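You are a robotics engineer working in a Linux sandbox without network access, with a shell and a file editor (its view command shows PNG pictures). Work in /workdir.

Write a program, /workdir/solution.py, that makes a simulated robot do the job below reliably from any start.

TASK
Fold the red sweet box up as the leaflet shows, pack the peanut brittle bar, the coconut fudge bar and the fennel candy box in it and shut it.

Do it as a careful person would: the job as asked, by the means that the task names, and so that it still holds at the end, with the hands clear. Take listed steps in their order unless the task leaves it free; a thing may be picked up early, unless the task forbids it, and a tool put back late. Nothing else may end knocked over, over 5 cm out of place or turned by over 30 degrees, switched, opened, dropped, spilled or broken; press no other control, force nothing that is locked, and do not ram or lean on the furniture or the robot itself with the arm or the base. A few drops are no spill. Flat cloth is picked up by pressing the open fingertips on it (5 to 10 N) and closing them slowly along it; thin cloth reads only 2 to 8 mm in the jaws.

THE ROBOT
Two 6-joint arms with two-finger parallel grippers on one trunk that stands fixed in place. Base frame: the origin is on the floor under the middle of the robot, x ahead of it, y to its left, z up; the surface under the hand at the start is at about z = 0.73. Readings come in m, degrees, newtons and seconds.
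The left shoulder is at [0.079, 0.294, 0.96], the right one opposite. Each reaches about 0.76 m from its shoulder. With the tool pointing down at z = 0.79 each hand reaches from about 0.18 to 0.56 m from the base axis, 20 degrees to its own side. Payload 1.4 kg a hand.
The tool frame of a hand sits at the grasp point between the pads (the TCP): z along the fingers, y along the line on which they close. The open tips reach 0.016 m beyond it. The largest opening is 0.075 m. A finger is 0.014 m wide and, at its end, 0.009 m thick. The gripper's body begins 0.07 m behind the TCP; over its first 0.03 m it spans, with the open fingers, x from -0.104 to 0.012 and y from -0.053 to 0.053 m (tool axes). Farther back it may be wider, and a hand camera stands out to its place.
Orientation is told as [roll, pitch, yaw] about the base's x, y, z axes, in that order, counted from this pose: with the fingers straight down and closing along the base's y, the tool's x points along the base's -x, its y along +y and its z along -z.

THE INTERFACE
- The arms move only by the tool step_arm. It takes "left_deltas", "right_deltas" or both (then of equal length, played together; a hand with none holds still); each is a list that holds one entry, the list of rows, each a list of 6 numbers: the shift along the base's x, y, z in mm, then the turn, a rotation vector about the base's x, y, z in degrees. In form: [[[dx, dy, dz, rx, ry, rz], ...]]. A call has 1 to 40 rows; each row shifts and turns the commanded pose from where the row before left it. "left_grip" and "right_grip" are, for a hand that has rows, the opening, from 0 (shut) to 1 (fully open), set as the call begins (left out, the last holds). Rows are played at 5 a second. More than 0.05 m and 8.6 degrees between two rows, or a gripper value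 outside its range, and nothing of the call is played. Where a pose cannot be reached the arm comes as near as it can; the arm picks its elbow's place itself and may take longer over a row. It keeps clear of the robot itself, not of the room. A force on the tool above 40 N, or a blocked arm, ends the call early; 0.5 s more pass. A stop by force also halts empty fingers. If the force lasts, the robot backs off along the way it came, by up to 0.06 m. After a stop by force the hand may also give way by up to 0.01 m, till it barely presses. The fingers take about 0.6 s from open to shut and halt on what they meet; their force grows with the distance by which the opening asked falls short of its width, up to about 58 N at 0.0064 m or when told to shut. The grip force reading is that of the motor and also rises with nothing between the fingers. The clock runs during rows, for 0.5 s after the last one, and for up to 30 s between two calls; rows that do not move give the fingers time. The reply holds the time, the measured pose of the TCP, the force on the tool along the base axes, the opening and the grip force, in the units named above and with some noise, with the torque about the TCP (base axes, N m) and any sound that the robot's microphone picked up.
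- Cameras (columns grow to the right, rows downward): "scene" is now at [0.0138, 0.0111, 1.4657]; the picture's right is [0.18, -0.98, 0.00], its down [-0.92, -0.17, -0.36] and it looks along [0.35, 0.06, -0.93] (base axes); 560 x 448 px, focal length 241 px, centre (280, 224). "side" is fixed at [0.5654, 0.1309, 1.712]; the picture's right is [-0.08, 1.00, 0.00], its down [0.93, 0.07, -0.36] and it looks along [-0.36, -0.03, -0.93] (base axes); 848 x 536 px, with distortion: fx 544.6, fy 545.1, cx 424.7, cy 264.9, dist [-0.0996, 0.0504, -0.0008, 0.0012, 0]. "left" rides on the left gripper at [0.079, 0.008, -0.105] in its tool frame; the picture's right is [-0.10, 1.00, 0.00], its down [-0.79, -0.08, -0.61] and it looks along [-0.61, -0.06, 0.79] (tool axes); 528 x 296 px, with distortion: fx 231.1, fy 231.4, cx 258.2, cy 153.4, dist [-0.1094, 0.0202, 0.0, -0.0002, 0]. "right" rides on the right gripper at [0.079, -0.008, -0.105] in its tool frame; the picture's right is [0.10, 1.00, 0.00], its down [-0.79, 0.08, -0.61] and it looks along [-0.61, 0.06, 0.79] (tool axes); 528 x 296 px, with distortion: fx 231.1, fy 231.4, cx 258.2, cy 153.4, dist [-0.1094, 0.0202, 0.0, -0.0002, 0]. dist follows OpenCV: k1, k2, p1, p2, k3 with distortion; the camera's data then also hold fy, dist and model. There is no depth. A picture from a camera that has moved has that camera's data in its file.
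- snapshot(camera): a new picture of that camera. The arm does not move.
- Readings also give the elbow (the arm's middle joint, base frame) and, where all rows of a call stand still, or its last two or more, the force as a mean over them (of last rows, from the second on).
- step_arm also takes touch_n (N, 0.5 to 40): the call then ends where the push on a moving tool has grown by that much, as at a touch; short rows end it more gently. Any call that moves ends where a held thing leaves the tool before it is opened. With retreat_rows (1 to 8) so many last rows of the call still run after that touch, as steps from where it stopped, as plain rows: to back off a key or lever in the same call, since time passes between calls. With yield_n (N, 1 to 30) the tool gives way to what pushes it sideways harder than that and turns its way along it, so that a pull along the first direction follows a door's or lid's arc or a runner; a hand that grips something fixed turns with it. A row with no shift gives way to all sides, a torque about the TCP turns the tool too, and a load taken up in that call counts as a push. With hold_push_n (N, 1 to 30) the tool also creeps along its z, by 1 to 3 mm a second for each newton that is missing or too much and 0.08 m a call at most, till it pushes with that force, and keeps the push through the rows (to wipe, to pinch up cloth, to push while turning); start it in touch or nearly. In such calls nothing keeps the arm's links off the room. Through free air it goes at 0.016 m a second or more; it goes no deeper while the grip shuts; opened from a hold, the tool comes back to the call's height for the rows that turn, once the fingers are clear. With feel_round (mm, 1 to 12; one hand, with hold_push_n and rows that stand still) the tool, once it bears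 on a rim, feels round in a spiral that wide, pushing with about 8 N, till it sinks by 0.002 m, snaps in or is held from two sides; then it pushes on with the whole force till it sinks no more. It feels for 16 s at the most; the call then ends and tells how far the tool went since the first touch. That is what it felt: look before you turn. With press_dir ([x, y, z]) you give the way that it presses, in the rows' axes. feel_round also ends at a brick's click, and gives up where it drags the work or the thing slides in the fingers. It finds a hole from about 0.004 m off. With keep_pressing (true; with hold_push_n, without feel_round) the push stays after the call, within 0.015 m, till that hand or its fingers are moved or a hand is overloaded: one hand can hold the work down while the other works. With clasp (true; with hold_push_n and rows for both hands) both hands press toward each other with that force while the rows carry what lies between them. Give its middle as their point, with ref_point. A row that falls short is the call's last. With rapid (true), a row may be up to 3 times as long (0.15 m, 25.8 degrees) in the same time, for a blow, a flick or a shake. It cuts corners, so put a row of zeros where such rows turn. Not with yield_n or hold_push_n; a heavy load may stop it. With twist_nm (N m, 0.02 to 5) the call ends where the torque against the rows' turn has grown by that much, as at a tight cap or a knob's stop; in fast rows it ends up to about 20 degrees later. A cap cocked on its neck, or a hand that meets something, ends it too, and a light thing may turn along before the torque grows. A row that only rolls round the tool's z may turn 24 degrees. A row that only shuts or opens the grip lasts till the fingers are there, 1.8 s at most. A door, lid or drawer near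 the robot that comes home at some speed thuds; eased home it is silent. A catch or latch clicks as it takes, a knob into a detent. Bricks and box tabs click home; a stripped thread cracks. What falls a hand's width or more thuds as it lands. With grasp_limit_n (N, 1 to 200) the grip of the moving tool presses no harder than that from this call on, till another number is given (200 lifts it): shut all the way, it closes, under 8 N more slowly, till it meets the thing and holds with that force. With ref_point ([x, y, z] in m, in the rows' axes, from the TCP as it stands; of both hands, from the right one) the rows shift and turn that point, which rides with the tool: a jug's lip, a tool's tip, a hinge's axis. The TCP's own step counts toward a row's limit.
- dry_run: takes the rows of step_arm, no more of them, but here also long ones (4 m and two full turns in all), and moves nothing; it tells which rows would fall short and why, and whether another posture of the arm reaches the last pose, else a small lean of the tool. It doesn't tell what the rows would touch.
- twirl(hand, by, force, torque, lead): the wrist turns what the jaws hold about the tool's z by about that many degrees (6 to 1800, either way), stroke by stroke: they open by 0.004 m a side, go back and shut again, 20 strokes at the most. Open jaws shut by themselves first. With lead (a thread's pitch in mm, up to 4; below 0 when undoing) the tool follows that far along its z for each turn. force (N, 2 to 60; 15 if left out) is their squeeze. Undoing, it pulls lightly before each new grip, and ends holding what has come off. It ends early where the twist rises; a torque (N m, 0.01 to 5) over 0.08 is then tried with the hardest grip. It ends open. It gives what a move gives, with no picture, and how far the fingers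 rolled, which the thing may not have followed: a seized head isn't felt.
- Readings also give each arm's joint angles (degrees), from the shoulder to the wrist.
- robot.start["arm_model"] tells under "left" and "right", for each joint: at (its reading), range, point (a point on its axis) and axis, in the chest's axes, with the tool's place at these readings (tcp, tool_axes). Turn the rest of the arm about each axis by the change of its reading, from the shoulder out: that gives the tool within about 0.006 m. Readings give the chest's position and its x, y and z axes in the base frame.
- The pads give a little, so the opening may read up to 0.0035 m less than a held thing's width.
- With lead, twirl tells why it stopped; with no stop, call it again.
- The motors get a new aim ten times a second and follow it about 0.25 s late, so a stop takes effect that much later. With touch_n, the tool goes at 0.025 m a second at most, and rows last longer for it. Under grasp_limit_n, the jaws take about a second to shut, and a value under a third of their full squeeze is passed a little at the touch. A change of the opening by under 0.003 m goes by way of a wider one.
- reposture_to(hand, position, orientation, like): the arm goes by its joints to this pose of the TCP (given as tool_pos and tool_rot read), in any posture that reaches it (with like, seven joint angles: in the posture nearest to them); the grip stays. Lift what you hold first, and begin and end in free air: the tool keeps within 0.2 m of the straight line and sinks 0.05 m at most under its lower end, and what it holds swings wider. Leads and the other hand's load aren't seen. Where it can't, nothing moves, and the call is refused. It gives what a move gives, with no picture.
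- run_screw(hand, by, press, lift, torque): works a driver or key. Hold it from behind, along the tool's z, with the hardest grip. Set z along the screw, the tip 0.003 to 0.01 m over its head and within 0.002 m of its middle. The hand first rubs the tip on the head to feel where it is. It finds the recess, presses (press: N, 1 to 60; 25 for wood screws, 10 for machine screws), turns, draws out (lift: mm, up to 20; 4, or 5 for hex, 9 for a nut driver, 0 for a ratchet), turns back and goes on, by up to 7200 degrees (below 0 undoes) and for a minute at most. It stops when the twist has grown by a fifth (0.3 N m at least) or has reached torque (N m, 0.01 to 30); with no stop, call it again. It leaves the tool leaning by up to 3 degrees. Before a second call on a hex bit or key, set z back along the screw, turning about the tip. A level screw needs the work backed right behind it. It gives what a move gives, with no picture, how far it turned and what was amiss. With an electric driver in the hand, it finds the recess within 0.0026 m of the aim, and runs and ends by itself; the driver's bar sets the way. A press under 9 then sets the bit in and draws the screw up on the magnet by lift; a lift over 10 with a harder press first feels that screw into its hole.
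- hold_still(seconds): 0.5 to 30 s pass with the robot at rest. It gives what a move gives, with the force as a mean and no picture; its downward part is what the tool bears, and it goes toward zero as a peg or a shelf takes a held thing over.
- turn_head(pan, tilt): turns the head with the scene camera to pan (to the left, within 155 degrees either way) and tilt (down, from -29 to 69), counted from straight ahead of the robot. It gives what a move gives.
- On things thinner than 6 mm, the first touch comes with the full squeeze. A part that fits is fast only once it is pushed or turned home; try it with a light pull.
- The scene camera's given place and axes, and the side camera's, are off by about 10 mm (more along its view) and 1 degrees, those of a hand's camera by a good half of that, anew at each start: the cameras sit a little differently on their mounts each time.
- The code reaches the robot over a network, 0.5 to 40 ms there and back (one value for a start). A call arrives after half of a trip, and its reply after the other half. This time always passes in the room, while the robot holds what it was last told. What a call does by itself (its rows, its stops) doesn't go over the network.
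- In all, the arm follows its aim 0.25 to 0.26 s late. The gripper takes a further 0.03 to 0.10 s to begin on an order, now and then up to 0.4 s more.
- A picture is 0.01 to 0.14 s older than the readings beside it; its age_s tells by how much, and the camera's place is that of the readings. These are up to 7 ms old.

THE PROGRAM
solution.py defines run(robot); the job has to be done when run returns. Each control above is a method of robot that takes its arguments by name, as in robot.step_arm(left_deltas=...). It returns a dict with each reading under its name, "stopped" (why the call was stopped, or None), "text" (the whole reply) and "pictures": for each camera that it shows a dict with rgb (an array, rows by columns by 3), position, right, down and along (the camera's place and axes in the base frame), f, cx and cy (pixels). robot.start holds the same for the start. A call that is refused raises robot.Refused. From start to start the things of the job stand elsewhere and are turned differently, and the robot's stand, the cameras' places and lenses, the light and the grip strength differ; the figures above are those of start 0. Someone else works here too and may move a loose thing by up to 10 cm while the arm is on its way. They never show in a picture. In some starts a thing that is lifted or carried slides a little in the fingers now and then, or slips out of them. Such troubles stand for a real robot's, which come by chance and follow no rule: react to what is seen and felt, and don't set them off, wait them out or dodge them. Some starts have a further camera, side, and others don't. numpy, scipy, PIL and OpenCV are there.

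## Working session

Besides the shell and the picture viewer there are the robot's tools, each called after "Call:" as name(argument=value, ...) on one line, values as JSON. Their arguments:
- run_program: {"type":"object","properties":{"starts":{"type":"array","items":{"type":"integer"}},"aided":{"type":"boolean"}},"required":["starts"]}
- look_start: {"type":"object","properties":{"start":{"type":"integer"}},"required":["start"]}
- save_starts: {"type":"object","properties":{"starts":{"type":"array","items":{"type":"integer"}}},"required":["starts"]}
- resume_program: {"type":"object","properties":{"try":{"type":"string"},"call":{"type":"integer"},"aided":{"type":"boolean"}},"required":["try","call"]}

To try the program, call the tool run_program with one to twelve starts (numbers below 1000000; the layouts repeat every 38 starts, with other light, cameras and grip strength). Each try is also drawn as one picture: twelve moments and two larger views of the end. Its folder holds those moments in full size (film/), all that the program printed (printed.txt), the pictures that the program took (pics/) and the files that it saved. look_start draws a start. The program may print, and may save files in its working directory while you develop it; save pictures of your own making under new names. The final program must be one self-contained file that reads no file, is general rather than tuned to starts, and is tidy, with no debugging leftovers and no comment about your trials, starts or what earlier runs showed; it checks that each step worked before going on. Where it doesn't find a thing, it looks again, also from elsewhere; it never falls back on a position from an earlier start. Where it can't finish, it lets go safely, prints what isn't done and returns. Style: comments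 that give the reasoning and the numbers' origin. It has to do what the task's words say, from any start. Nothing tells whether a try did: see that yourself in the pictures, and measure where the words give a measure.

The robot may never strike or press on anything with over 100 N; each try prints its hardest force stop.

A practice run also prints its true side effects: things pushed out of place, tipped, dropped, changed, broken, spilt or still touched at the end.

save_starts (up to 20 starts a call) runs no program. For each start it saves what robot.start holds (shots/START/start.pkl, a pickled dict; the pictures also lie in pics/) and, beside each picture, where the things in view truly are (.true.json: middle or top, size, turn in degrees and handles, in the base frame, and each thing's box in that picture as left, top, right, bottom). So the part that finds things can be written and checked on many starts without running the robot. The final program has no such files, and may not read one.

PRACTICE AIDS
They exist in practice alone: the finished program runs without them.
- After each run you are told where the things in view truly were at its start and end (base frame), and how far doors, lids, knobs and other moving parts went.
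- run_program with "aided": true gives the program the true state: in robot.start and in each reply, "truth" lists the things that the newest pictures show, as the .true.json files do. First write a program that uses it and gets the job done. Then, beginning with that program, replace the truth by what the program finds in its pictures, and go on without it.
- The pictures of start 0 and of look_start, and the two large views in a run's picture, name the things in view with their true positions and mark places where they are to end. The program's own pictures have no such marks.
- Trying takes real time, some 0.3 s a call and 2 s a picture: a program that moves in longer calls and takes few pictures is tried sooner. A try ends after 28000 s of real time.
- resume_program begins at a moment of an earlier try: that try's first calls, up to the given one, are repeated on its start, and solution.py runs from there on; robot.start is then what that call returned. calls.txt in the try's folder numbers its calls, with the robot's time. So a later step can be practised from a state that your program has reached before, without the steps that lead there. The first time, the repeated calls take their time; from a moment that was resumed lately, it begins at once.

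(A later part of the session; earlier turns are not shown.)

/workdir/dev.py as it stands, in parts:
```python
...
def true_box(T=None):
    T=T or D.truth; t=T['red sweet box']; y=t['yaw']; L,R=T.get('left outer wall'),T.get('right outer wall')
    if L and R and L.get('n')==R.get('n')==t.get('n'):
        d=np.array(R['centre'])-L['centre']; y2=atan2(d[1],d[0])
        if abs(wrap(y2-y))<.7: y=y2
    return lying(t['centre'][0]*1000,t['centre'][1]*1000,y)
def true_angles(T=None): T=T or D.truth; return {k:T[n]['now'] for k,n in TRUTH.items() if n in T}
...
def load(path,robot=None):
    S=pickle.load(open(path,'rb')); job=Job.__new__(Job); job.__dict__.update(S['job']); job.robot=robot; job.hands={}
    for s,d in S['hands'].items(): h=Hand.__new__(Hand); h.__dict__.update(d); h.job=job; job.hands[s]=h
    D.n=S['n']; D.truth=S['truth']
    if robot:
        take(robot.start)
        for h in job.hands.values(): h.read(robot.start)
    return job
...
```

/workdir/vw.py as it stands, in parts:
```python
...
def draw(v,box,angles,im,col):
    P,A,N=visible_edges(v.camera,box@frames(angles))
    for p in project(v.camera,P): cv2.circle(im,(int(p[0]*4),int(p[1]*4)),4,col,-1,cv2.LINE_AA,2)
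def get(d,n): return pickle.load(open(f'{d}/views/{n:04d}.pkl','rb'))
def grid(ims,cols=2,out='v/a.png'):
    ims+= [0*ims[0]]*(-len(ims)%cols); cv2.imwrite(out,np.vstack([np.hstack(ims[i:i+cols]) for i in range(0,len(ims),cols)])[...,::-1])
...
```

```bash
cd /workdir; cat src/75_sweets.py src/90_run.py dev.py; 
```

```text
# ---------------------------------------------------------------------------------------------------- the sweets

def list_grasps():
    """Grasps across a sweet's width in its own frame, and what each costs: upright and square is best."""
    lean, roll, yaw, flip = (values.ravel() for values in np.meshgrid(np.arange(-50, 51, 5), [0, -7, 7, -14, 14],
                                                                      [0, -12, 12, -24, 24], [90, -90]))
    poses = at((0, 0, 0), rz(yaw) @ rx(roll) @ ry(lean) @ rz(flip) @ DOWN)
    lift = 2.5 - put(poses, np.vstack(hand_parts(45)))[..., 2].min(-1)
    return moved(poses, np.outer(lift, Z))[lift < 13], (np.abs(lean) + 3 * np.abs(roll) + 2 * np.abs(yaw))[lift < 13]


GRASPS, GRASP_COSTS = list_grasps()


def opening(name):
    return SWEETS[name][0][1] + 22


def choose_grasp(job, name, hands, goal=None):
    """The cheapest grasp that a hand reaches, if given also with the sweet at the goal: (cost, hand, grasp), or None."""
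    options, pose = [], job.sweets[name]
    fingers = put(pose @ GRASPS, np.vstack(hand_parts(opening(name))[:2])[::3])
    gaps = [sweet_distance(other, place, fingers).min(-1) for other, place in job.sweets.items() if other != name]
    costs = GRASP_COSTS + 8 * np.maximum(4 - np.min(gaps, 0), 0)
    for hand in hands:
        ease = np.min([hand.ease(moved(end @ GRASPS, up * Z)) for end in (pose, pose if goal is None else goal)
                       for up in (0, 50)], 0)
        cost = np.where(ease > 2, costs + 3 * np.maximum(AMPLE - ease, 0), np.inf)
        options.append((cost.min(), hand, GRASPS[cost.argmin()]))
    best = min(options, key=lambda option: option[0])
    return best if np.isfinite(best[0]) else None


def held(hand, name):
    return 10 < hand.width < opening(name) - 6


def transfer(hand, name, grasp, goal, height):
    """Pick a sweet up and lay it down at the goal, coming from that height."""
    job = hand.job
    hand.clear_way()
    hand.travel(moved(job.sweets[name] @ grasp, 70 * Z), OPEN)
    # Loose things get moved about, so the last look comes just before the hand goes down.
    found = find_sweet(name, [hand.snap()], job.tints)
    if found and norm(found[0][1][:3, 3] - job.sweets[name][:3, 3]) > 12:
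        raise Trouble(f'the {name} has moved')
    pose = job.sweets[name] @ grasp
    hand.go(moved(pose, 25 * Z), grip=opening(name))
    hand.go(pose, step=10)
    hand.go(grip=0, squeeze=18, wait=6)
    hand.go(moved(pose, 45 * Z), step=15)
    if not held(hand, name):
        raise Trouble(f'the jaws missed the {name}')
    hand.load = put(inv(grasp), solid(name))
    try:
        hand.travel(moved(goal @ grasp, height * Z))
        if held(hand, name):
            hand.go(moved(goal @ grasp, 15 * Z), step=20)
            hand.go(goal @ grasp, step=8)
    except Trouble:
        if held(hand, name):                # it is laid back, not dropped
            hand.travel(moved(pose, 45 * Z))
            hand.go(pose, step=10)
        raise
    if not held(hand, name):
        raise Trouble(f'the {name} slipped out')
    job.sweets[name], hand.load = goal, np.zeros((0, 3))
    hand.go(grip=opening(name) - 4, wait=3)
    hand.go(moved(hand.aim, (height + 20) * Z), step=20)


def set_aside(job, name, avoid):
    """Lay a sweet away from the points to avoid, where the box will not come and where it is easy to pick up again."""
    job.let_go()
    job.spot(name)
    choice = choose_grasp(job, name, job.hands.values())
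    if choice is None:
        raise Trouble(f'the {name} is out of reach')
    _, hand, grasp = choice
    goals = lying(*np.mgrid[180:520:20, -520:521:20, 0:360:30].reshape(3, -1))
    places = goals[:, :3, 3]
    busy = [put(job.box, MIDDLE), vector(420, 120 * hand.side, 0)]      # the box is worked on toward the other side
    scores = [np.min([norm(places - centre) for centre in busy], 0) / 4 - 85,
              FLOOR.read(np.minimum(job.room.table, job.room.free), places) - 85,
              4 * hand.ease(goals @ grasp) - 40, 400 - norm(places - hand.pivots[0] * (1, 1, 0)),
              2 * job.card_distance(places) - 120, 2 * cKDTree(avoid).query(places)[0] - 170]
    scores += [norm(places - pose[:3, 3]) - 120 for other, pose in job.sweets.items() if other != name]
    best = (np.minimum(scores, 0).sum(0) - norm(places - job.sweets[name][:3, 3]) / 100).argmax()
    transfer(hand, name, grasp, goals[best], 50)


def make_way(job, boxes, needs, spots=np.zeros((0, 3))):
    """Set aside the sweets that the box would meet on its way, or the hands at its end. Tells whether there were any."""
    poses = frames(job.angles)[EDGE_PANELS]
    points = [spots, put(boxes, dot(poses[:, :3, :3], EDGE_POINTS[:, None]) + poses[:, :3, 3])]
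    points += [hand.points(hand.world(np.array(poses), boxes[-1]), OPEN) for hand, poses in needs.items()]
    points = np.vstack([part.reshape(-1, 3) for part in points])
    in_the_way = [name for name, pose in job.sweets.items()
                  if name not in job.packed and sweet_distance(name, pose, points).min() < 18]
    for name in in_the_way:
        set_aside(job, name, points)
        job.fresh = False
    return bool(in_the_way)


def in_box(job, name):
    return (np.abs(put(inv(job.box), job.sweets[name][:3, 3])[:2]) < (80, 52)).all()


def pack(job, name):
    """Stack a sweet in the middle of the box, where neither the wings nor the flap come down."""
    goal = shift(vector(0, -4, CARD + sum(SWEETS[other][0][2] for other in job.packed) + 1))
    upright = [moved(goal @ GRASPS[GRASP_COSTS.argmin()], up * Z) for up in (0, 90)]
    side = LEFT if job.sweets[name][1, 3] > -100 else RIGHT
    hand = arrange(job, upright, [side])
    job.spot(name)
    if not in_box(job, name):
        choices = [(choose_grasp(job, name, [hand], job.box @ goal @ rz(turn)), turn) for turn in (0, 180)]
        # Leaning by more than 20 degrees, the hand would not fit between the walls.
        choices = [(*choice, turn) for choice, turn in choices if choice and choice[2][2, 2] < -cos(21)]
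        if not choices:
            return set_aside(job, name, job.box[None, :3, 3])
        _, _, grasp, turn = min(choices, key=lambda choice: choice[0])
        job.fresh = False
        transfer(hand, name, grasp, job.box @ goal @ rz(turn), 85)
    job.packed.append(name)
# ---------------------------------------------------------------------------------------------------- the job

def stages(job):
    """The job in the leaflet's order: what to reach, how to tell that it is reached, the step, and how often to try it."""
    def past(name, angle, side=RIGHT):
        return lambda: job.angles[on_side(name, side)] > angle

    yield 'raise the front wall', past('front', 80), partial(fold_front, job), 24
    yield 'raise the back wall', past('back', 83), partial(fold_back, job), 10
    for side, wall in ((RIGHT, 'back'), (RIGHT, 'front'), (LEFT, 'back'), (LEFT, 'front')):
        yield f'fold in the {wall} ears', past(wall + ' ear', 75, side), partial(fold_ear, job, side, wall), 5
    for side in (LEFT, RIGHT):
        yield 'lock the side walls', partial(side_locked, job, side), partial(fold_side, job, side), 16
    for name in SWEETS:
        yield f'pack the {name}', partial(job.packed.__contains__, name), partial(pack, job, name), 8
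    for side in (RIGHT, LEFT):
        yield "fold in the lid's wings", past('wing', 88, side), partial(fold_wing, job, side), 5
    yield 'fold the tuck flap', past('flap', 35), partial(fold_flap, job), 5
    yield 'shut the lid', past('lid', 86), partial(shut_lid, job), 6


def persist(job, reached, step, tries):
    """Look, and take the step again, until its aim is reached. Tells whether it was."""
    for attempt in range(tries + 1):
        try:
            if job.tints:
                job.look()
            if reached():
                return True
            if attempt < tries:
                step()
        except Trouble as trouble:
            print('trouble:', trouble)
            job.recover()
    return False


def run(robot):
    job = Job(robot)
    todo = [('find the blank and the sweets', lambda: job.fresh, job.survey, 3), *stages(job)]
    while todo and persist(job, *todo[0][1:]):
        todo.pop(0)
    job.recover()
    print('Not done: ' + ', '.join(dict.fromkeys(stage[0] for stage in todo)) if todo else 'The box is packed and shut.')
"""Development hooks: logging, truth, pickled state."""
import sys,os,pickle,time,traceback,json,glob
sys.path.insert(0,'/workdir')
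import built as B
from built import *
np.set_printoptions(precision=1,suppress=True,linewidth=220)
TRUTH={'front':'front wall','back':'back wall','lid':'lid','flap':'tuck flap'}
for n,w in (('','right'),('left ','left')): TRUTH.update({n+'front ear':w+' front ear',n+'back ear':w+' back ear',n+'outer':w+' outer wall',n+'top':w+' wall top',n+'inner':w+' inner wall',n+'wing':w+' lid wing'})
class D: n=0; truth={}; clock=0; log=None; shown={}; verbose=True
def log(*a):
    if D.log is None: D.log=open('log.txt','a')
    print(D.n,f'{D.clock:.0f}s',*a,file=D.log,flush=True)
def take(r):
    for t in r.get('truth') or []: D.truth[t['name'].replace('red sweet box ','')]=dict(t,n=D.n)
    D.clock=r.get('clock',D.clock)
def true_box(T=None):
    T=T or D.truth; t=T['red sweet box']; y=t['yaw']; L,R=T.get('left outer wall'),T.get('right outer wall')
    if L and R and L.get('n')==R.get('n')==t.get('n'):
        d=np.array(R['centre'])-L['centre']; y2=atan2(d[1],d[0])
        if abs(wrap(y2-y))<.7: y=y2
    return lying(t['centre'][0]*1000,t['centre'][1]*1000,y)
def true_angles(T=None): T=T or D.truth; return {k:T[n]['now'] for k,n in TRUTH.items() if n in T}
def true_sweet(n,T=None): t=(T or D.truth)[n]; return lying(t['centre'][0]*1000,t['centre'][1]*1000,t['yaw'])
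def state(job):
    return dict(job={k:v for k,v in job.__dict__.items() if k not in ('robot','hands')},hands={s:{k:v for k,v in h.__dict__.items() if k!='job'} for s,h in job.hands.items()},n=D.n,truth=dict(D.truth))
def save(job,tag=''):
    os.makedirs('st',exist_ok=True); pickle.dump(state(job),open(f'st/{D.n:04d}{tag}.pkl','wb'))
def load(path,robot=None):
    S=pickle.load(open(path,'rb')); job=Job.__new__(Job); job.__dict__.update(S['job']); job.robot=robot; job.hands={}
    for s,d in S['hands'].items(): h=Hand.__new__(Hand); h.__dict__.update(d); h.job=job; job.hands[s]=h
    D.n=S['n']; D.truth=S['truth']
    if robot:
        take(robot.start)
        for h in job.hands.values(): h.read(robot.start)
    return job
def _slim(self):
    d={k:v for k,v in self.__dict__.items() if k not in ('redness','card','rgb')}; d['png']=cv2.imencode('.png',self.rgb)[1]; return d
def _fat(self,d):
    self.__dict__.update(d); self.rgb=cv2.imdecode(d['png'],1); del self.png; r,g,_=np.moveaxis(self.rgb.astype(np.float32),-1,0); self.redness=r-1.1*g; self.card=cv2.blur(r-1.8*g,(3,3))>4
View.__getstate__=_slim; View.__setstate__=_fat
def hook(cls,name):
    def deco(f):
        old=getattr(cls,name); setattr(cls,name,lambda *a,**k:f(old,*a,**k)); return f
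    return deco
@hook(Job,'call')
def _(old,job,control,**k):
    r=old(job,control,**k); D.n+=1; take(r)
    if control=='dry_run':
        if 'fall short' in r['text']: log('DRY',r['text'][:150])
        return r
    odd={k:v for k,v in r.items() if not any(k.endswith(e) for e in ('stopped','text','clock','_pos','_rot','_force','mean force','_torque','_width','angles','_elbow','z of','chest position','chest axes','tilt','truth','pictures','so far','taken'))}
    if odd or r.get('stopped'): log('NOTE',r.get('stopped') or '',odd)
    return r
@hook(Hand,'snap')
def _(old,hand):
    v=old(hand); v.n=D.n; v.truth=dict(D.truth); os.makedirs('views',exist_ok=True); pickle.dump(v,open(f'views/{D.n:04d}.pkl','wb')); return v
def changes():
    now={k:round(v) for k,v in true_angles().items()}; ch={k:v for k,v in now.items() if abs(v-D.shown.get(k,0))>1}; D.shown={**D.shown,**ch}
    return ' '.join(f"{k.replace('left ','L').replace(' ','')}={v}" for k,v in ch.items())
@hook(Hand,'go')
def _(old,hand,*a,**k):
    f=sys._getframe(2)
    while f.f_code.co_name in ('move','go','_','<lambda>','approach'): f=f.f_back
    r=old(hand,*a,**k)
    if D.verbose:
        job=hand.job; s=f'{f.f_code.co_name}:{f.f_lineno} {hand.name[0]}'; pt=hand.point if hand.force.any() else TIP; e=put(hand.pose(),pt)-put(hand.aim,pt)
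        if job.box is not None:
            M=(job.box@hand.mirror)[:3,:3].T; s+=f' {np.rint(put(hand.here(),put(hand.flip,pt))).astype(int)} err{np.rint(M@e).astype(int)}{np.rint(difference(hand.here(),hand.there())[3:]).astype(int)} F{M@hand.force}'
        s+=f' w{hand.width:.1f} {changes()}'
        if D.G is not None: d=place_of(inv(job.box)@D.G@true_box()); s+=f" | box{d} t{D.truth['red sweet box']['tilt']}"
        log(s)
    return r
def main(f):
    def run(robot):
        take(robot.start); t0=time.time()
        try: f(robot)
        except Exception as e:
            log(traceback.format_exc()); print('EXC',D.n,repr(e),traceback.format_exc().split('\n')[-4].strip())
        print('calls',D.n,'clock',round(D.clock),'real',round(time.time()-t0),'cpu',round(time.process_time()))
    return run
# ---- aided tracking: log the tracker's error, fall back on the truth when it is wrong
D.G=None; D.aid=True; D.troubles=0; D.most=6; D.until=1e9
class Enough(Exception): pass
def errors(box,angles,G,T=None):
    tb=G@true_box(T); ta=true_angles(T); d=place_of(inv(tb)@box); e={k:angles[k]-v for k,v in ta.items()}
    for n in ('','left '):
        if n+'inner' in e and n+'top' in e: e[n+'inner']+=e[n+'top']; e[n+'top']/=4
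    return d,e,tb,ta
@hook(Job,'survey')
def _(old,job):
    old(job)
    if 'red sweet box' in D.truth:
        D.G=job.G=job.box@inv(true_box()); log('SURVEY',place_of(D.G),[(n[:6],place_of(inv(D.G@true_sweet(n))@p)) for n,p in job.sweets.items() if n in D.truth])
    save(job,'survey')
@hook(Job,'track')
def _(old,job,views):
    os.makedirs('looks',exist_ok=True); t=time.process_time()
    pickle.dump(dict(box=job.box,angles=job.angles,changed=job.changed,locked=list(job.locked),packed={n:job.sweets[n] for n in job.packed},views=[v.n for v in views],truth=dict(D.truth),G=D.G,
        hold={s:(h.holding,h.pose()) for s,h in job.hands.items()}),open(f'looks/{D.n:04d}.pkl','wb'))
    fit=old(job,views); s='LOOK '+(f'{fit.matched}/{fit.expected} s{fit.surprise:.0f} cpu{time.process_time()-t:.1f} ' if fit else 'none ')
    if D.G is None:
        log(s,*( [place_of(fit.box)+(0,0,90),' '.join(f"{k.replace('left ','L').replace(' ','')}={v:.0f}" for k,v in fit.angles.items() if abs(v)>3)] if fit else [])); return fit
    T={k:t for k,t in D.truth.items() if t['n']>=views[0].n-1 or k=='red sweet box'}
    d,e,tb,ta=errors(fit.box if fit else job.box,fit.angles if fit else job.angles,D.G,T); bad={k:round(v) for k,v in e.items() if abs(v)>3.5}
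    wrong=not fit or max([abs(v) for v in e.values()]+[0])>8 or norm(d[:2])>6 or abs(d[2])>2.5
    log(s,place_of(tb)+(0,0,90),'err',d,bad,'WRONG' if wrong else '')
    if wrong and D.aid:
        class F: box=tb; angles={**job.angles,**ta}
        return F
    return fit
@hook(Job,'recover')
def _(old,job):
    if sys.exc_info()[0]:
        log('TROUBLE',repr(sys.exc_info()[1]),[f'{f.name}:{f.lineno}' for f in traceback.extract_tb(sys.exc_info()[2]) if f.name not in ('_','<lambda>')][1:]); D.troubles+=1
        if D.troubles>D.most: raise Enough('troubles')
    old(job)
def traced(name,after):
    f=getattr(B,name)
    def g(*a,**k): r=f(*a,**k); after(r,*a); return r
    setattr(B,name,g)
traced('best_place',lambda r,job,*a:log('PLACE',r[0]+(0,0,90),[h.name for h in r[1]],rate(job,r[0][None],r[1])))
def _persist(job,reached,step,tries,old=B.persist):
    name=getattr(step,'func',step).__name__.replace('<lambda>','survey')+str(getattr(step,'args',(0,))[1:]).replace(',)',')').replace(' ','').replace("'",''); log('STAGE',name); n=[0]
    def counted():
        n[0]+=1; log('TRY',name,n[0]); D.job=job
        if D.clock>D.until: raise Enough('clock')
        if n[0]>D.tries.get(name.split('(')[0],3): raise Enough('tries '+name)
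        if job.tints: save(job)
        step()
    ok=old(job,reached,counted,tries); D.report.append(f"{name.replace('fold_','')[:14]}:{n[0]}{'' if ok else '!'}"); return ok
D.tries={'fold_front':11,'fold_side':9,'fold_back':6}
B.persist=_persist; D.report=[]
B.print=lambda *a:log('PRINT',*a)
def whole(robot):
    try: B.run(robot)
    finally: print(' '.join(D.report),'troubles',D.troubles)
```

```bash
cd /workdir; grep -h -c LOOK runs/091_start*/log.txt; for s in 3 6 14 5 9; do echo == $s; grep WRONG runs/091_start$s/log.txt | cut -c1-260; done; cat vw.py; cat build.py; cat fake.py; cat ed.py; cat lg.py
```

```text
12
42
32
15
9
== 3
96 161s LOOK none  [ 399.9 -114.8  -18.1] err [ 27.5  -6.3 -11.7] {} WRONG
174 323s LOOK 420/500 s16 cpu0.1  [ 418.9 -135.8  -60.1] err [-0.7 -0.5  0.2] {'front ear': 19} WRONG
189 348s LOOK 411/476 s6 cpu0.2  [ 361.9 -121.7  -30.6] err [-1.1 -1.3  0.4] {'left front ear': 12} WRONG
491 901s LOOK 363/410 s1 cpu0.2  [ 368.9 -120.8   -6.1] err [ 0.3  1.1 -0.3] {'left inner': 10} WRONG
506 926s LOOK 278/433 s16 cpu0.2  [ 368.9 -120.8   -6.1] err [ 0.3  1.1 -0.1] {'lid': 9, 'wing': -10, 'left wing': -8} WRONG
537 985s LOOK none  [ 367.9 -123.8   -6.1] err [-3.1  0.7  0. ] {'back': -8, 'left outer': 38, 'left top': 9, 'left inner': 67} WRONG
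== 6
176 297s LOOK 367/427 s1 cpu0.2  [421.7 -77.3 -54. ] err [ 1.2 -0.4 -0.2] {'front ear': 21, 'left front ear': 23} WRONG
309 526s LOOK none  [405.7 -91.3  12.1] err [ -2.  -43.9  -1.4] {'back': 12, 'left back ear': -5, 'left outer': 4, 'left inner': 4} WRONG
324 554s LOOK none  [ 378.6 -209.3   13.9] err [-129.9   13.1   -7.9] {'back': -8, 'left front ear': -25, 'left inner': -8} WRONG
337 572s LOOK none  [ 366.6 -207.3   16.3] err [ 5.3 11.  -2.4] {'left inner': 5} WRONG
354 600s LOOK none  [ 372.5 -320.3   38. ] err [-92.6  65.  -21.7] {} WRONG
== 14
95 143s LOOK none  [ 428.9 -137.    -9.3] err [ 21.1  -0.6 -11.8] {} WRONG
155 273s LOOK 448/523 s7 cpu0.2  [ 428.9 -138.   -60.6] err [-1.  -0.1  0.1] {'front ear': 10} WRONG
243 429s LOOK none  [ 375.9 -128.8  -37.6] err [  4.1 -15.2   7.5] {'front': 5} WRONG
258 449s LOOK none  [ 395.7 -193.9  -41. ] err [-36.1 -57.6   3.4] {'front': 14} WRONG
273 470s LOOK none  [ 401.7 -223.9  -41. ] err [-18.8 -24.2   0. ] {'front': -9} WRONG
== 5
108 172s LOOK none  [ 468.3 -116.6  268.6] err [ 25.6 -24.5  14.5] {} WRONG
168 290s LOOK 370/462 s15 cpu0.1  [ 464.1 -140.5  -72.4] err [-1.3  0.5  0.1] {'front ear': 23, 'left front ear': 21} WRONG
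239 396s LOOK none  [397.2   9.9   7.3] err [-34.6 -33.   16.7] {'front': -9} WRONG
302 494s LOOK none  [388.2   9.    7.6] err [-0.1  8.2  0.1] {'front': 10} WRONG
315 513s LOOK 307/409 s5 cpu0.1  [371.8  94.1  29.8] err [ 0.3 -0.5  0.1] {'front ear': -22} WRONG
360 586s LOOK none  [369.8  98.1  29.6] err [ 3.2 -1.6  0.4] {'front': 5} WRONG
587 1022s LOOK none  [402.8  90.9 -16.1] err [10.2  2.4 -1.6] {'outer': -7, 'left outer': 38, 'left top': 10, 'left inner': 74} WRONG
688 1185s LOOK none  [425.6  66.7 -19.4] err [ 6.2 19.2 -3.1] {'left outer': 38, 'left top': 10, 'left inner': 69} WRONG
== 9
228 362s LOOK 419/550 s2 cpu0.1  [433.2 -80.  -65.8] err [ 0.7 -0.4  0.2] {'front ear': 24, 'left front ear': 21} WRONG
"""vw.py run start n.. : hand views with the true box drawn"""
import sys,glob,dev
from dev import *
def draw(v,box,angles,im,col):
    P,A,N=visible_edges(v.camera,box@frames(angles))
    for p in project(v.camera,P): cv2.circle(im,(int(p[0]*4),int(p[1]*4)),4,col,-1,cv2.LINE_AA,2)
def get(d,n): return pickle.load(open(f'{d}/views/{n:04d}.pkl','rb'))
def grid(ims,cols=2,out='v/a.png'):
    ims+= [0*ims[0]]*(-len(ims)%cols); cv2.imwrite(out,np.vstack([np.hstack(ims[i:i+cols]) for i in range(0,len(ims),cols)])[...,::-1])
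if __name__=='__main__':
    d=f'runs/{int(sys.argv[1]):03d}_start{sys.argv[2]}'; ns=np.array(sorted(int(f[-8:-4]) for f in glob.glob(d+'/views/*'))); ims=[]
    for n in map(int,sys.argv[3:]):
        n=ns[np.abs(ns-n).argmin()]; v=get(d,n); im=v.rgb.copy(); cv2.putText(im,str(n),(5,20),0,.7,(255,255,0),2); ims.append(im)
    grid(ims)
import glob,sys
def text(): return '\n\n'.join(open(f).read().rstrip('\n')+'\n' for f in sorted(glob.glob('/workdir/src/*.py')))
if __name__=='__main__':
    open('/workdir/built.py','w').write(text())
    if 'final' in sys.argv: open('/workdir/solution.py','w').write(text())
"""Kinematic smoke test: python3 fake.py survey_dir [x y dir]"""
import sys; sys.path.insert(0,'/workdir')
import built as B, pickle, glob, time, collections
from built import *
import dev
from dev import hook,D
D.verbose=False; dev.log=lambda *a:None; B.print=print; dev.save=lambda *a:None
np.set_printoptions(precision=0,suppress=True,linewidth=200)
job=dev.load(glob.glob(sys.argv[1]+'/st/*survey.pkl')[0]); G=job.box@inv(dev.true_box())
job.changed={}; job.fresh=True; job.locked=[]; job.packed=[]
for n in SWEETS:
    if job.sweets[n] is None: job.sweets[n]=G@dev.true_sweet(n)
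if len(sys.argv)>4: x,y,d=map(float,sys.argv[2:5]); job.box=lying(x,y,d-90)
v=pickle.load(open(sorted(glob.glob(sys.argv[1]+'/views/*.pkl'))[0],'rb'))
for h in job.hands.values(): h.blind=v.border|shadow(h.mount,*hand_parts(OPEN)[:3])
if '088' in sys.argv[1]:
    job.room.free=np.maximum(job.room.free,FLOOR.distance(~FLOOR.fill(vector([150,620,620,150],[-300,-300,480,480],0))) if 0 else -FLOOR.distance(FLOOR.fill(vector([0,560,560,0],[-300,-300,480,480],0)))); job.room.table=np.maximum(job.room.table,-FLOOR.distance(FLOOR.fill(vector([170,560,560,170],[-300,-300,480,480],0))))
class S: t=0; pics=0; worst=collections.defaultdict(lambda:np.full(6,99.))
def who():
    f=sys._getframe(2); names=[]
    while f: names.append(f.f_code.co_name); f=f.f_back
    return [n for n in names if n not in ('move','go','_','<lambda>','call','approach','bend','<module>','persist')]
def call(job,control,**k):
    if control=='hold_still': S.t+=k['seconds']
    if control=='step_arm':
        for h in job.hands.values():
            if h.name+'_deltas' in k:
                S.t+=.5+.2*len(k[h.name+'_deltas'][0]); h.joints=h.planned; h.reported=h.forward(h.joints)[0]; w=who()
                if h.name+'_grip' in k:
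                    h.width=75*k[h.name+'_grip']
                    if h.width==0: h.width={'play':66,'shut_jaws':2.3,'hold':2.3,'transfer':42,'roll_side':9}.get(w[0],0)
                c=h.clearances(h.joints[None],h.width)[0][0]; key=w[0]+' '+h.name[0]; S.worst[key]=(c[3]<-5 and print('        tight',key,put(h.aim,TIP),place_of(job.box)) or 0)+np.minimum(S.worst[key],np.r_[c,h.margin(h.joints)])
    return {'stopped':None,'text':'','heard':'click'}
Job.call=call
def snap(h): S.pics+=1; return None
Hand.snap=snap
class F: pass
def track(job,views): f=F(); f.box=job.box; f.angles=job.angles; return f
Job.track=track
Job.spot=lambda job,name: job.look_at(job.sweets[name][:3,3],job.free_hands())
B.find_sweet=lambda *a:[]
@hook(Job,'expect')
def _(old,job,a):
    if a.get('back')==16: a['back']=20
    old(job,a)
def traced(name):
    f=getattr(B,name)
    def g(*a,**k):
        r=f(*a,**k)
        if name=='best_place': print('      place',r[0]+(0,0,90),[h.name for h in r[1]],rate(job,r[0][None],r[1]).round(1))
        if name=='shove': print('      shoved to',place_of(job.box)+(0,0,90))
        if name=='transfer': print('      moved',a[1],place_of(a[3]))
        return r
    setattr(B,name,g)
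for n in ('best_place','shove','transfer'): traced(n)
import traceback
@hook(Job,'recover')
def _(old,job):
    print('   at',[f'{f.name}:{f.lineno}' for f in traceback.extract_tb(sys.exc_info()[2])][1:]); S.t+=0; S.bad=getattr(S,'bad',0)+1
    if S.bad>1: sys.exit()
    old(job)
for what,*rest in stages(job):
    t=time.process_time(); ok=persist(job,*rest); print(what,ok,'sim',round(S.t),'pics',S.pics,'cpu',round(time.process_time()-t,1))
    if not ok: break
if '-w' in sys.argv:
    for k,v in S.worst.items(): print(k,v)
def sub(f,a,b):
    f=f if '.' in f else __import__('glob').glob(f'/workdir/src/{f}*')[0]
    s=open(f).read(); assert s.count(a)==1,(f,s.count(a),a); open(f,'w').write(s.replace(a,b))
"""lg.py run start [from [to]] : filtered log"""
import sys,re
run,start=sys.argv[1:3]; a=[int(x) for x in sys.argv[3:] if x.isdigit()]
for l in open(f'runs/{int(run):03d}_start{start}/log.txt'):
    m=re.match(r'(\d+) ',l); n=int(m.group(1)) if m else None
    l=re.sub(r'\[ +','[',re.sub(r' +',' ',l)).replace('. ',' ').replace('.]',']').replace('-0 ','0 ').replace('-0]','0]').replace(' F[0 0 0]','').replace(' t0','').replace(' | box',' |')
    if a:
        if n is not None and a[0]<=n<=(a[1] if len(a)>1 else 1e9): print(l[:200],end='' if len(l)<=200 else '\n')
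    elif re.search('TROUBLE|LOOK|STAGE|NOTE|PLACE|DRY|Error',l): print(l[:200],end='' if len(l)<=200 else '\n')
```

```bash
cd /workdir; cat > lk.py <<'E'
"""lk.py run start n.. : looks with true box (green) drawn"""
import sys,glob,dev
from dev import *
from vw import draw,get,grid
def getlook(d,n):
    L=pickle.load(open(f'{d}/looks/{n:04d}.pkl','rb')); L['V']=[get(d,k) for k in L['views']]; return L
def truth(L):
    T={k:t for k,t in L['truth'].items() if t['n']>=L['views'][0]-1 or k=='red sweet box'}
    return L['G']@true_box(T),true_angles(T),T['red sweet box']['tilt']
if __name__=='__main__':
    ims=[]
    for a in sys.argv[2:]:
        s,n=a.split(':'); d=f'runs/{int(sys.argv[1]):03d}_start{s}'; L=getlook(d,int(n)); b,ang,t=truth(L); print(a,t,{k:round(v) for k,v in ang.items()})
        for v in L['V'][-2:]:
            im=v.rgb.copy(); draw(v,b,{**L['angles'],**ang},im,(0,255,0)); cv2.putText(im,a,(5,20),0,.7,(255,255,0),2); ims.append(im)
    grid(ims)
E
python3 lk.py 91 3:174 3:537 5:239 6:309
```

```text
3:174 0 {'front': 88, 'back': 0, 'lid': 0, 'flap': 0, 'front ear': -22, 'back ear': 0, 'outer': 0, 'top': 0, 'inner': 0, 'wing': 0}
3:537 0 {'front': 90, 'back': 82, 'lid': 0, 'flap': 0, 'front ear': 87, 'back ear': 93, 'outer': 0, 'top': 1, 'wing': -1, 'left front ear': 87, 'left outer': 52, 'left top': 45, 'left inner': 68, 'left wing': 0}
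5:239 0 {'front': 99, 'back': 0, 'front ear': -22, 'back ear': 0, 'outer': 0, 'top': 0, 'inner': 0, 'left front ear': -23, 'left back ear': 0, 'left outer': 0, 'left top': 0, 'left inner': 0}
6:309 72 {'front': 91, 'back': 72, 'front ear': -23, 'back ear': 0, 'outer': 1, 'top': 0, 'inner': 0, 'left front ear': -23, 'left back ear': -2, 'left outer': -2, 'left top': -1, 'left inner': 0}
```

View /workdir/v/a.png

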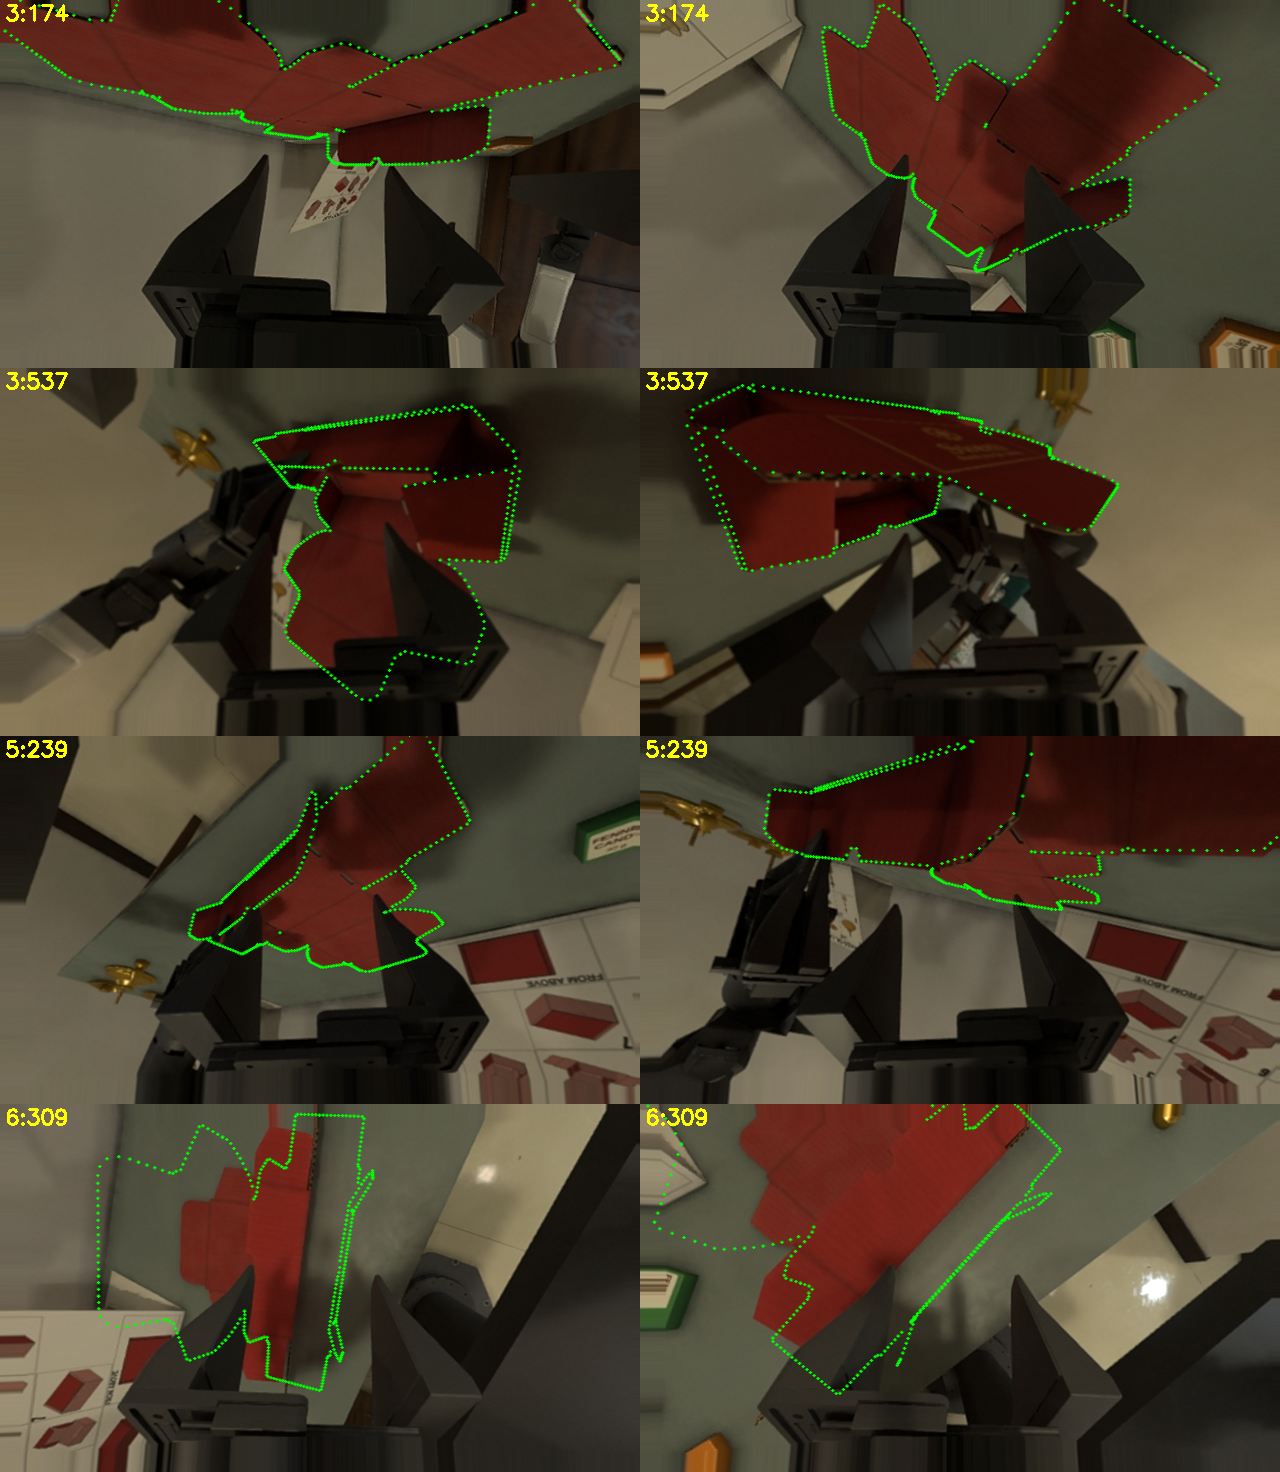

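```bash
cd /workdir; for s in 3 5 14; do echo == $s; grep -E " back=|TRY" runs/091_start$s/log.txt | sed -e 's/  */ /g; s/\[ /[/g; s/ | box.*//' | cut -c1-150 | awk '/TRY/{t=$4;next}{print t,$0}' | cut -c1-170 | head -42; done
```

```text
== 3
fold_front() 164 295s bend:1741 r [-40 -9 36] err[-5 2 13][0 1 0] F[0. 0. -5.] w3.6 front=143 back=2 frontear=-10 Lfrontear=-10
fold_front() 166 310s bend:1741 r [-37 -66 56] err[-2 -5 2][0 1 0] F[0. 0. 0.] w2.2 front=88 back=0 frontear=-22 Lfrontear=-22
fold_back() 212 390s play:1705 r [101 40 -4] err[2 -4 -7][0 -2 1] F[0. 0. -18.] w59.8 back=48 backear=25
fold_back() 214 393s play:1710 r [102 81 47] err[0 4 4][1 -1 0] F[0. 0. 0.] w74.9 back=12 backear=9
fold_back() 225 409s play:1692 r [103 85 5] err[-3 -2 -2][0 0 0] F[0. 0. 0.] w74.9 back=9
fold_back() 231 422s play:1705 r [101 40 -5] err[3 -3 -8][0 -2 0] F[0. 0. -18.] w53.6 back=63 backear=20
fold_back() 233 426s play:1710 r [99 79 47] err[-3 3 4][1 0 -1] F[0. 0. 0.] w75.1 back=22 backear=9
fold_back() 234 428s play:1711 r [98 90 53] err[-3 -1 -1][0 0 0] F[0. 0. 0.] w75.1 back=20
fold_back() 246 450s scoop:1728 r [123 87 26] err[-4 0 -3][1 0 1] F[0. 0. 0.] w18.0 back=28 backear=13
fold_back() 247 451s shut_jaws:1733 r [125 86 28] err[-2 0 -1][0 0 0] F[0. 0. 0.] w1.6 back=45 lid=0 backear=0
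fold_back() 250 456s retreat:655 l [49 -52 45] err[0 2 -1][0 0 0] F[0. 0. 0.] w26.5 back=89
fold_back() 254 466s carry:1364 r [60 106 36] err[5 -26 -4][-6 -2 1] F[0. 0. -5.] w1.6 back=84 backear=-14
fold_back() 255 470s bend:1741 r [114 22 32] err[-13 -6 8][-3 8 1] F[0. 0. -5.] w4.1 back=142 backear=-8 outer=2
fold_back() 257 486s bend:1741 r [121 61 37] err[-6 1 -1][0 0 0] F[0. 0. 0.] w1.4 back=88 backear=1 Lbackear=-22
fold_back() 258 487s release:1745 r [124 61 36] err[-3 1 -2][0 0 0] F[0. 0. 0.] w23.5 back=85 outer=0 Lbackear=-9
fold_ear(1,back) 273 512s carry:1364 l [54 -67 45] err[-3 0 -1][0 1 0] F[0. 0. -5.] w2.8 back=82
fold_ear(1,back) 285 529s fold_ear:1832 r [122 34 20] err[-6 2 -2][0 0 0] F[-1.3 -1. 0. ] w0.0 back=86 backear=52
fold_ear(1,back) 287 532s fold_ear:1832 r [71 24 27] err[-5 9 4][2 0 0] F[-1.4 0.8 0. ] w0.0 front=89 back=79 backear=132
fold_ear(1,back) 288 533s fold_ear:1832 r [47 45 26] err[-4 12 4][2 0 0] F[-0.8 1.4 0. ] w0.0 back=69 backear=161
fold_ear(-1,back) 338 622s fold_ear:1832 l [107 25 33] err[0 1 -2][0 0 0] F[-1.6 -0.2 0. ] w0.0 back=75 Lbackear=81
fold_ear(-1,back) 340 625s fold_ear:1832 l [50 49 31] err[-1 8 4][1 0 -1] F[-0.8 1.4 0. ] w0.0 back=69 Lbackear=163
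fold_side(-1) 422 764s carry:1364 l [51 -47 45] err[-2 -14 0][-3 0 1] F[0. 0. -5.] w2.4 back=71
fold_side(-1) 497 912s bend:1741 l [88 31 48] err[-3 15 7][3 0 -1] F[0. 0. -3.] w1.9 back=75
fold_side(-1) 523 960s roll_side:1943 l [76 -1 38] err[-8 2 13][0 2 1] F[-2. 0. 0.] w24.7 back=77 Lbackear=89 Linner=112
fold_side(-1) 525 964s roll_side:1947 l [81 -2 37] err[-10 1 12][0 2 1] F[0. 0. 0.] w11.4 back=79 Ltop=51 Linner=122
fold_side(-1) 527 967s roll_side:1950 l [80 -7 7] err[-10 -4 -17][-1 2 1] F[0. 0. -18.] w10.7 back=81 Ltop=56
fold_side(-1) 541 997s straighten_back:1847 l [74 27 74] err[-17 1 25][2 3 1] F[0. 0. 0.] w24.5 back=83 Lbackear=110 Louter=62 Linner=70
fold_side(-1) 542 998s straighten_back:1848 l [79 28 73] err[-12 2 24][2 2 1] F[0. 0. 0.] w0.0 back=87 Lbackear=127 Louter=69 Ltop=48 Linner=67
fold_side(-1) 543 1000s bend:1741 l [72 27 71] err[-19 11 30][4 3 1] F[0. 0. -3.] w0.0 back=92 Lbackear=139 Louter=73 Ltop=53 Linner=62
fold_side(-1) 545 1002s straighten_back:1851 l [67 28 73] err[-24 8 28][3 5 1] F[0. 0. 0.] w24.1 back=88 Lbackear=111 Louter=67
fold_side(-1) 548 1007s travel:628 l [72 -39 217] err[1 -2 0][-1 0 0] F[0. 0. 0.] w75.1 back=86
fold_side(-1) 563 1041s roll_side:1943 l [84 -9 18] err[0 -7 -6][-1 0 1] F[-2. 0. 0.] w21.6 back=84 Ltop=67 Linner=100
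fold_wing(1) 806 1445s insist:563 r [123 45 126] err[-5 2 5][1 1 1] F[-0. -0.1 0. ] w54.9 back=91 wing=9
fold_wing(1) 818 1464s fold_wing:2007 r [151 58 142] err[-2 1 0][0 0 0] F[0. 0. 0.] w59.7 back=87
fold_wing(-1) 861 1528s fold_wing:2007 l [155 57 140] err[3 0 -2][0 -1 0] F[0. 0. 0.] w59.6 back=85
== 5
fold_front() 158 263s bend:1741 r [-24 -8 16] err[11 0 -8][0 -5 0] F[0. 0. -5.] w3.3 front=142 back=2 frontear=-10 Lfrontear=-10
fold_front() 160 279s bend:1741 r [-32 -76 80] err[3 -15 22][-2 1 1] F[0. 0. 0.] w2.3 front=90 back=0 frontear=-23 Lfrontear=-23
fold_back() 248 417s play:1705 l [104 46 -4] err[1 0 -7][0 0 1] F[0. 0. -18.] w58.4 back=43 Lbackear=21
fold_back() 250 421s play:1710 l [105 84 46] err[0 6 4][2 0 0] F[0. 0. 0.] w74.9 back=12 Lbackear=6
fold_back() 306 498s hold:1379 r [51 -59 45] err[1 1 -1][0 0 0] F[0. 0. 0.] w2.6 front=79 back=14 frontear=0
fold_back() 308 502s carry:1364 r [-14 -40 28] err[9 -4 -17][-1 -2 0] F[0. 0. -5.] w2.6 front=92 back=16
fold_back() 318 517s play:1692 l [104 85 7] err[-1 -1 1][0 0 0] F[0. 0. 0.] w75.1 back=11 lid=0 Lwing=-5
fold_back() 324 530s play:1705 l [101 42 -4] err[1 -1 -7][-1 0 0] F[0. 0. -18.] w56.1 back=58 Lbackear=20
fold_back() 326 534s play:1710 l [105 79 45] err[1 4 1][0 0 0] F[0. 0. 0.] w75.0 back=18 Lbackear=6 Lwing=-1
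fold_back() 366 598s hold:1379 r [51 -64 45] err[1 -1 -1][0 0 0] F[0. 0. 0.] w2.4 front=79 back=20 frontear=-1 Louter=0
fold_back() 368 602s carry:1364 r [48 -36 30] err[1 -11 -15][-2 0 0] F[0. 0. -5.] w2.4 back=22
fold_back() 379 627s scoop:1728 l [127 89 28] err[0 2 -1][1 0 0] F[0. 0. 0.] w18.4 back=27 Lbackear=12
fold_back() 380 628s shut_jaws:1733 l [128 87 30] err[1 0 1][0 0 0] F[0. 0. 0.] w1.5 back=44 Lbackear=0
fold_back() 383 633s retreat:655 r [49 -45 48] err[-1 1 2][0 0 0] F[0. 0. 0.] w26.5 back=89 frontear=-8
fold_back() 387 645s carry:1364 l [20 106 39] err[13 -17 -2][-5 -3 0] F[0. 0. -5.] w1.5 back=84 Lbackear=-5
fold_back() 388 648s bend:1741 l [118 20 33] err[-8 -6 8][-3 7 0] F[0. 0. -5.] w3.8 back=142 Lbackear=-8 Louter=2
fold_back() 390 664s bend:1741 l [127 59 39] err[0 -1 -1][0 0 0] F[0. 0. 0.] w1.9 back=88 backear=-20 Lbackear=1
fold_back() 391 665s release:1745 l [125 61 40] err[-2 1 -1][0 0 0] F[0. 0. 0.] w23.6 back=85 Lbackear=-1 Louter=0
fold_ear(1,back) 403 688s hold:1382 l [49 -60 45] err[-1 -1 -1][-1 0 0] F[0. 0. -5.] w2.3 front=91 back=83
fold_ear(1,back) 419 717s fold_ear:1832 r [48 40 30] err[-4 7 9][2 1 -1] F[-0.8 1.4 0. ] w0.0 back=74 backear=156
fold_ear(-1,back) 478 822s fold_ear:1832 l [104 22 32] err[-2 2 2][0 0 0] F[-1.6 -0.2 0. ] w0.0 back=81 Lbackear=84
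fold_ear(-1,back) 479 824s fold_ear:1832 l [77 26 34] err[1 7 5][1 0 0] F[-1.4 0.8 0. ] w0.0 front=90 back=79 Lbackear=120
fold_ear(-1,back) 480 825s fold_ear:1832 l [51 48 31] err[-1 11 7][2 0 0] F[-0.8 1.4 0. ] w0.0 back=72 Lbackear=160
fold_side(-1) 574 1004s roll_side:1942 l [75 1 41] err[-3 3 16][0 3 -1] F[-2. -0. -4.] w35.8 back=74 Ltop=33 Linner=106
fold_side(-1) 578 1009s roll_side:1952 l [78 4 37] err[-12 7 13][1 3 1] F[0. 0. 0.] w32.1 back=76 Linner=110
fold_side(-1) 606 1052s straighten_back:1847 l [73 48 74] err[-15 17 22][4 2 2] F[0. 0. 0.] w23.6 front=86 back=78 Lbackear=115 Louter=65 Ltop=42 Linner=72
fold_side(-1) 613 1062s travel:628 l [70 -93 97] err[-3 1 -9][-1 0 0] F[0. 0. 0.] w74.8 back=80 Louter=52 Ltop=42 Linner=65
fold_side(-1) 626 1080s straighten_back:1852 l [90 12 79] err[-1 1 -6][0 0 0] F[0. 0. 0.] w23.7 back=77 Lbackear=85 Louter=43 Ltop=44 Linner=68
fold_side(-1) 637 1100s straighten_back:1848 l [82 55 74] err[-12 25 22][6 3 2] F[0. 0. 0.] w0.3 back=79 Lfrontear=85 Lbackear=113 Louter=55 Ltop=43
fold_side(-1) 640 1103s straighten_back:1851 l [92 60 73] err[1 40 28][8 0 -1] F[0. 0. 0.] w23.9 back=81 Lfrontear=91 Lbackear=122 Louter=59
== 14
fold_back() 193 343s play:1705 r [105 49 -4] err[5 1 -7][0 -2 0] F[0. 0. -18.] w58.0 back=44 backear=20
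fold_back() 195 346s play:1710 r [100 86 46] err[-5 6 4][1 0 0] F[0. 0. 0.] w75.0 back=13 backear=6
fold_back() 206 364s play:1692 r [103 88 5] err[-2 1 -2][0 0 0] F[0. 0. 0.] w75.0 back=9 wing=-2
fold_back() 212 377s play:1705 r [105 46 -6] err[5 1 -9][0 -1 0] F[0. 0. -18.] w56.4 back=58 backear=20
fold_back() 214 380s play:1710 r [103 85 45] err[0 7 1][1 0 -1] F[0. 0. 0.] w74.7 back=18 backear=6
fold_back() 246 436s hold:1378 l [52 -43 67] err[2 20 22][4 1 0] F[0. 0. 0.] w34.6 front=95 back=20
```

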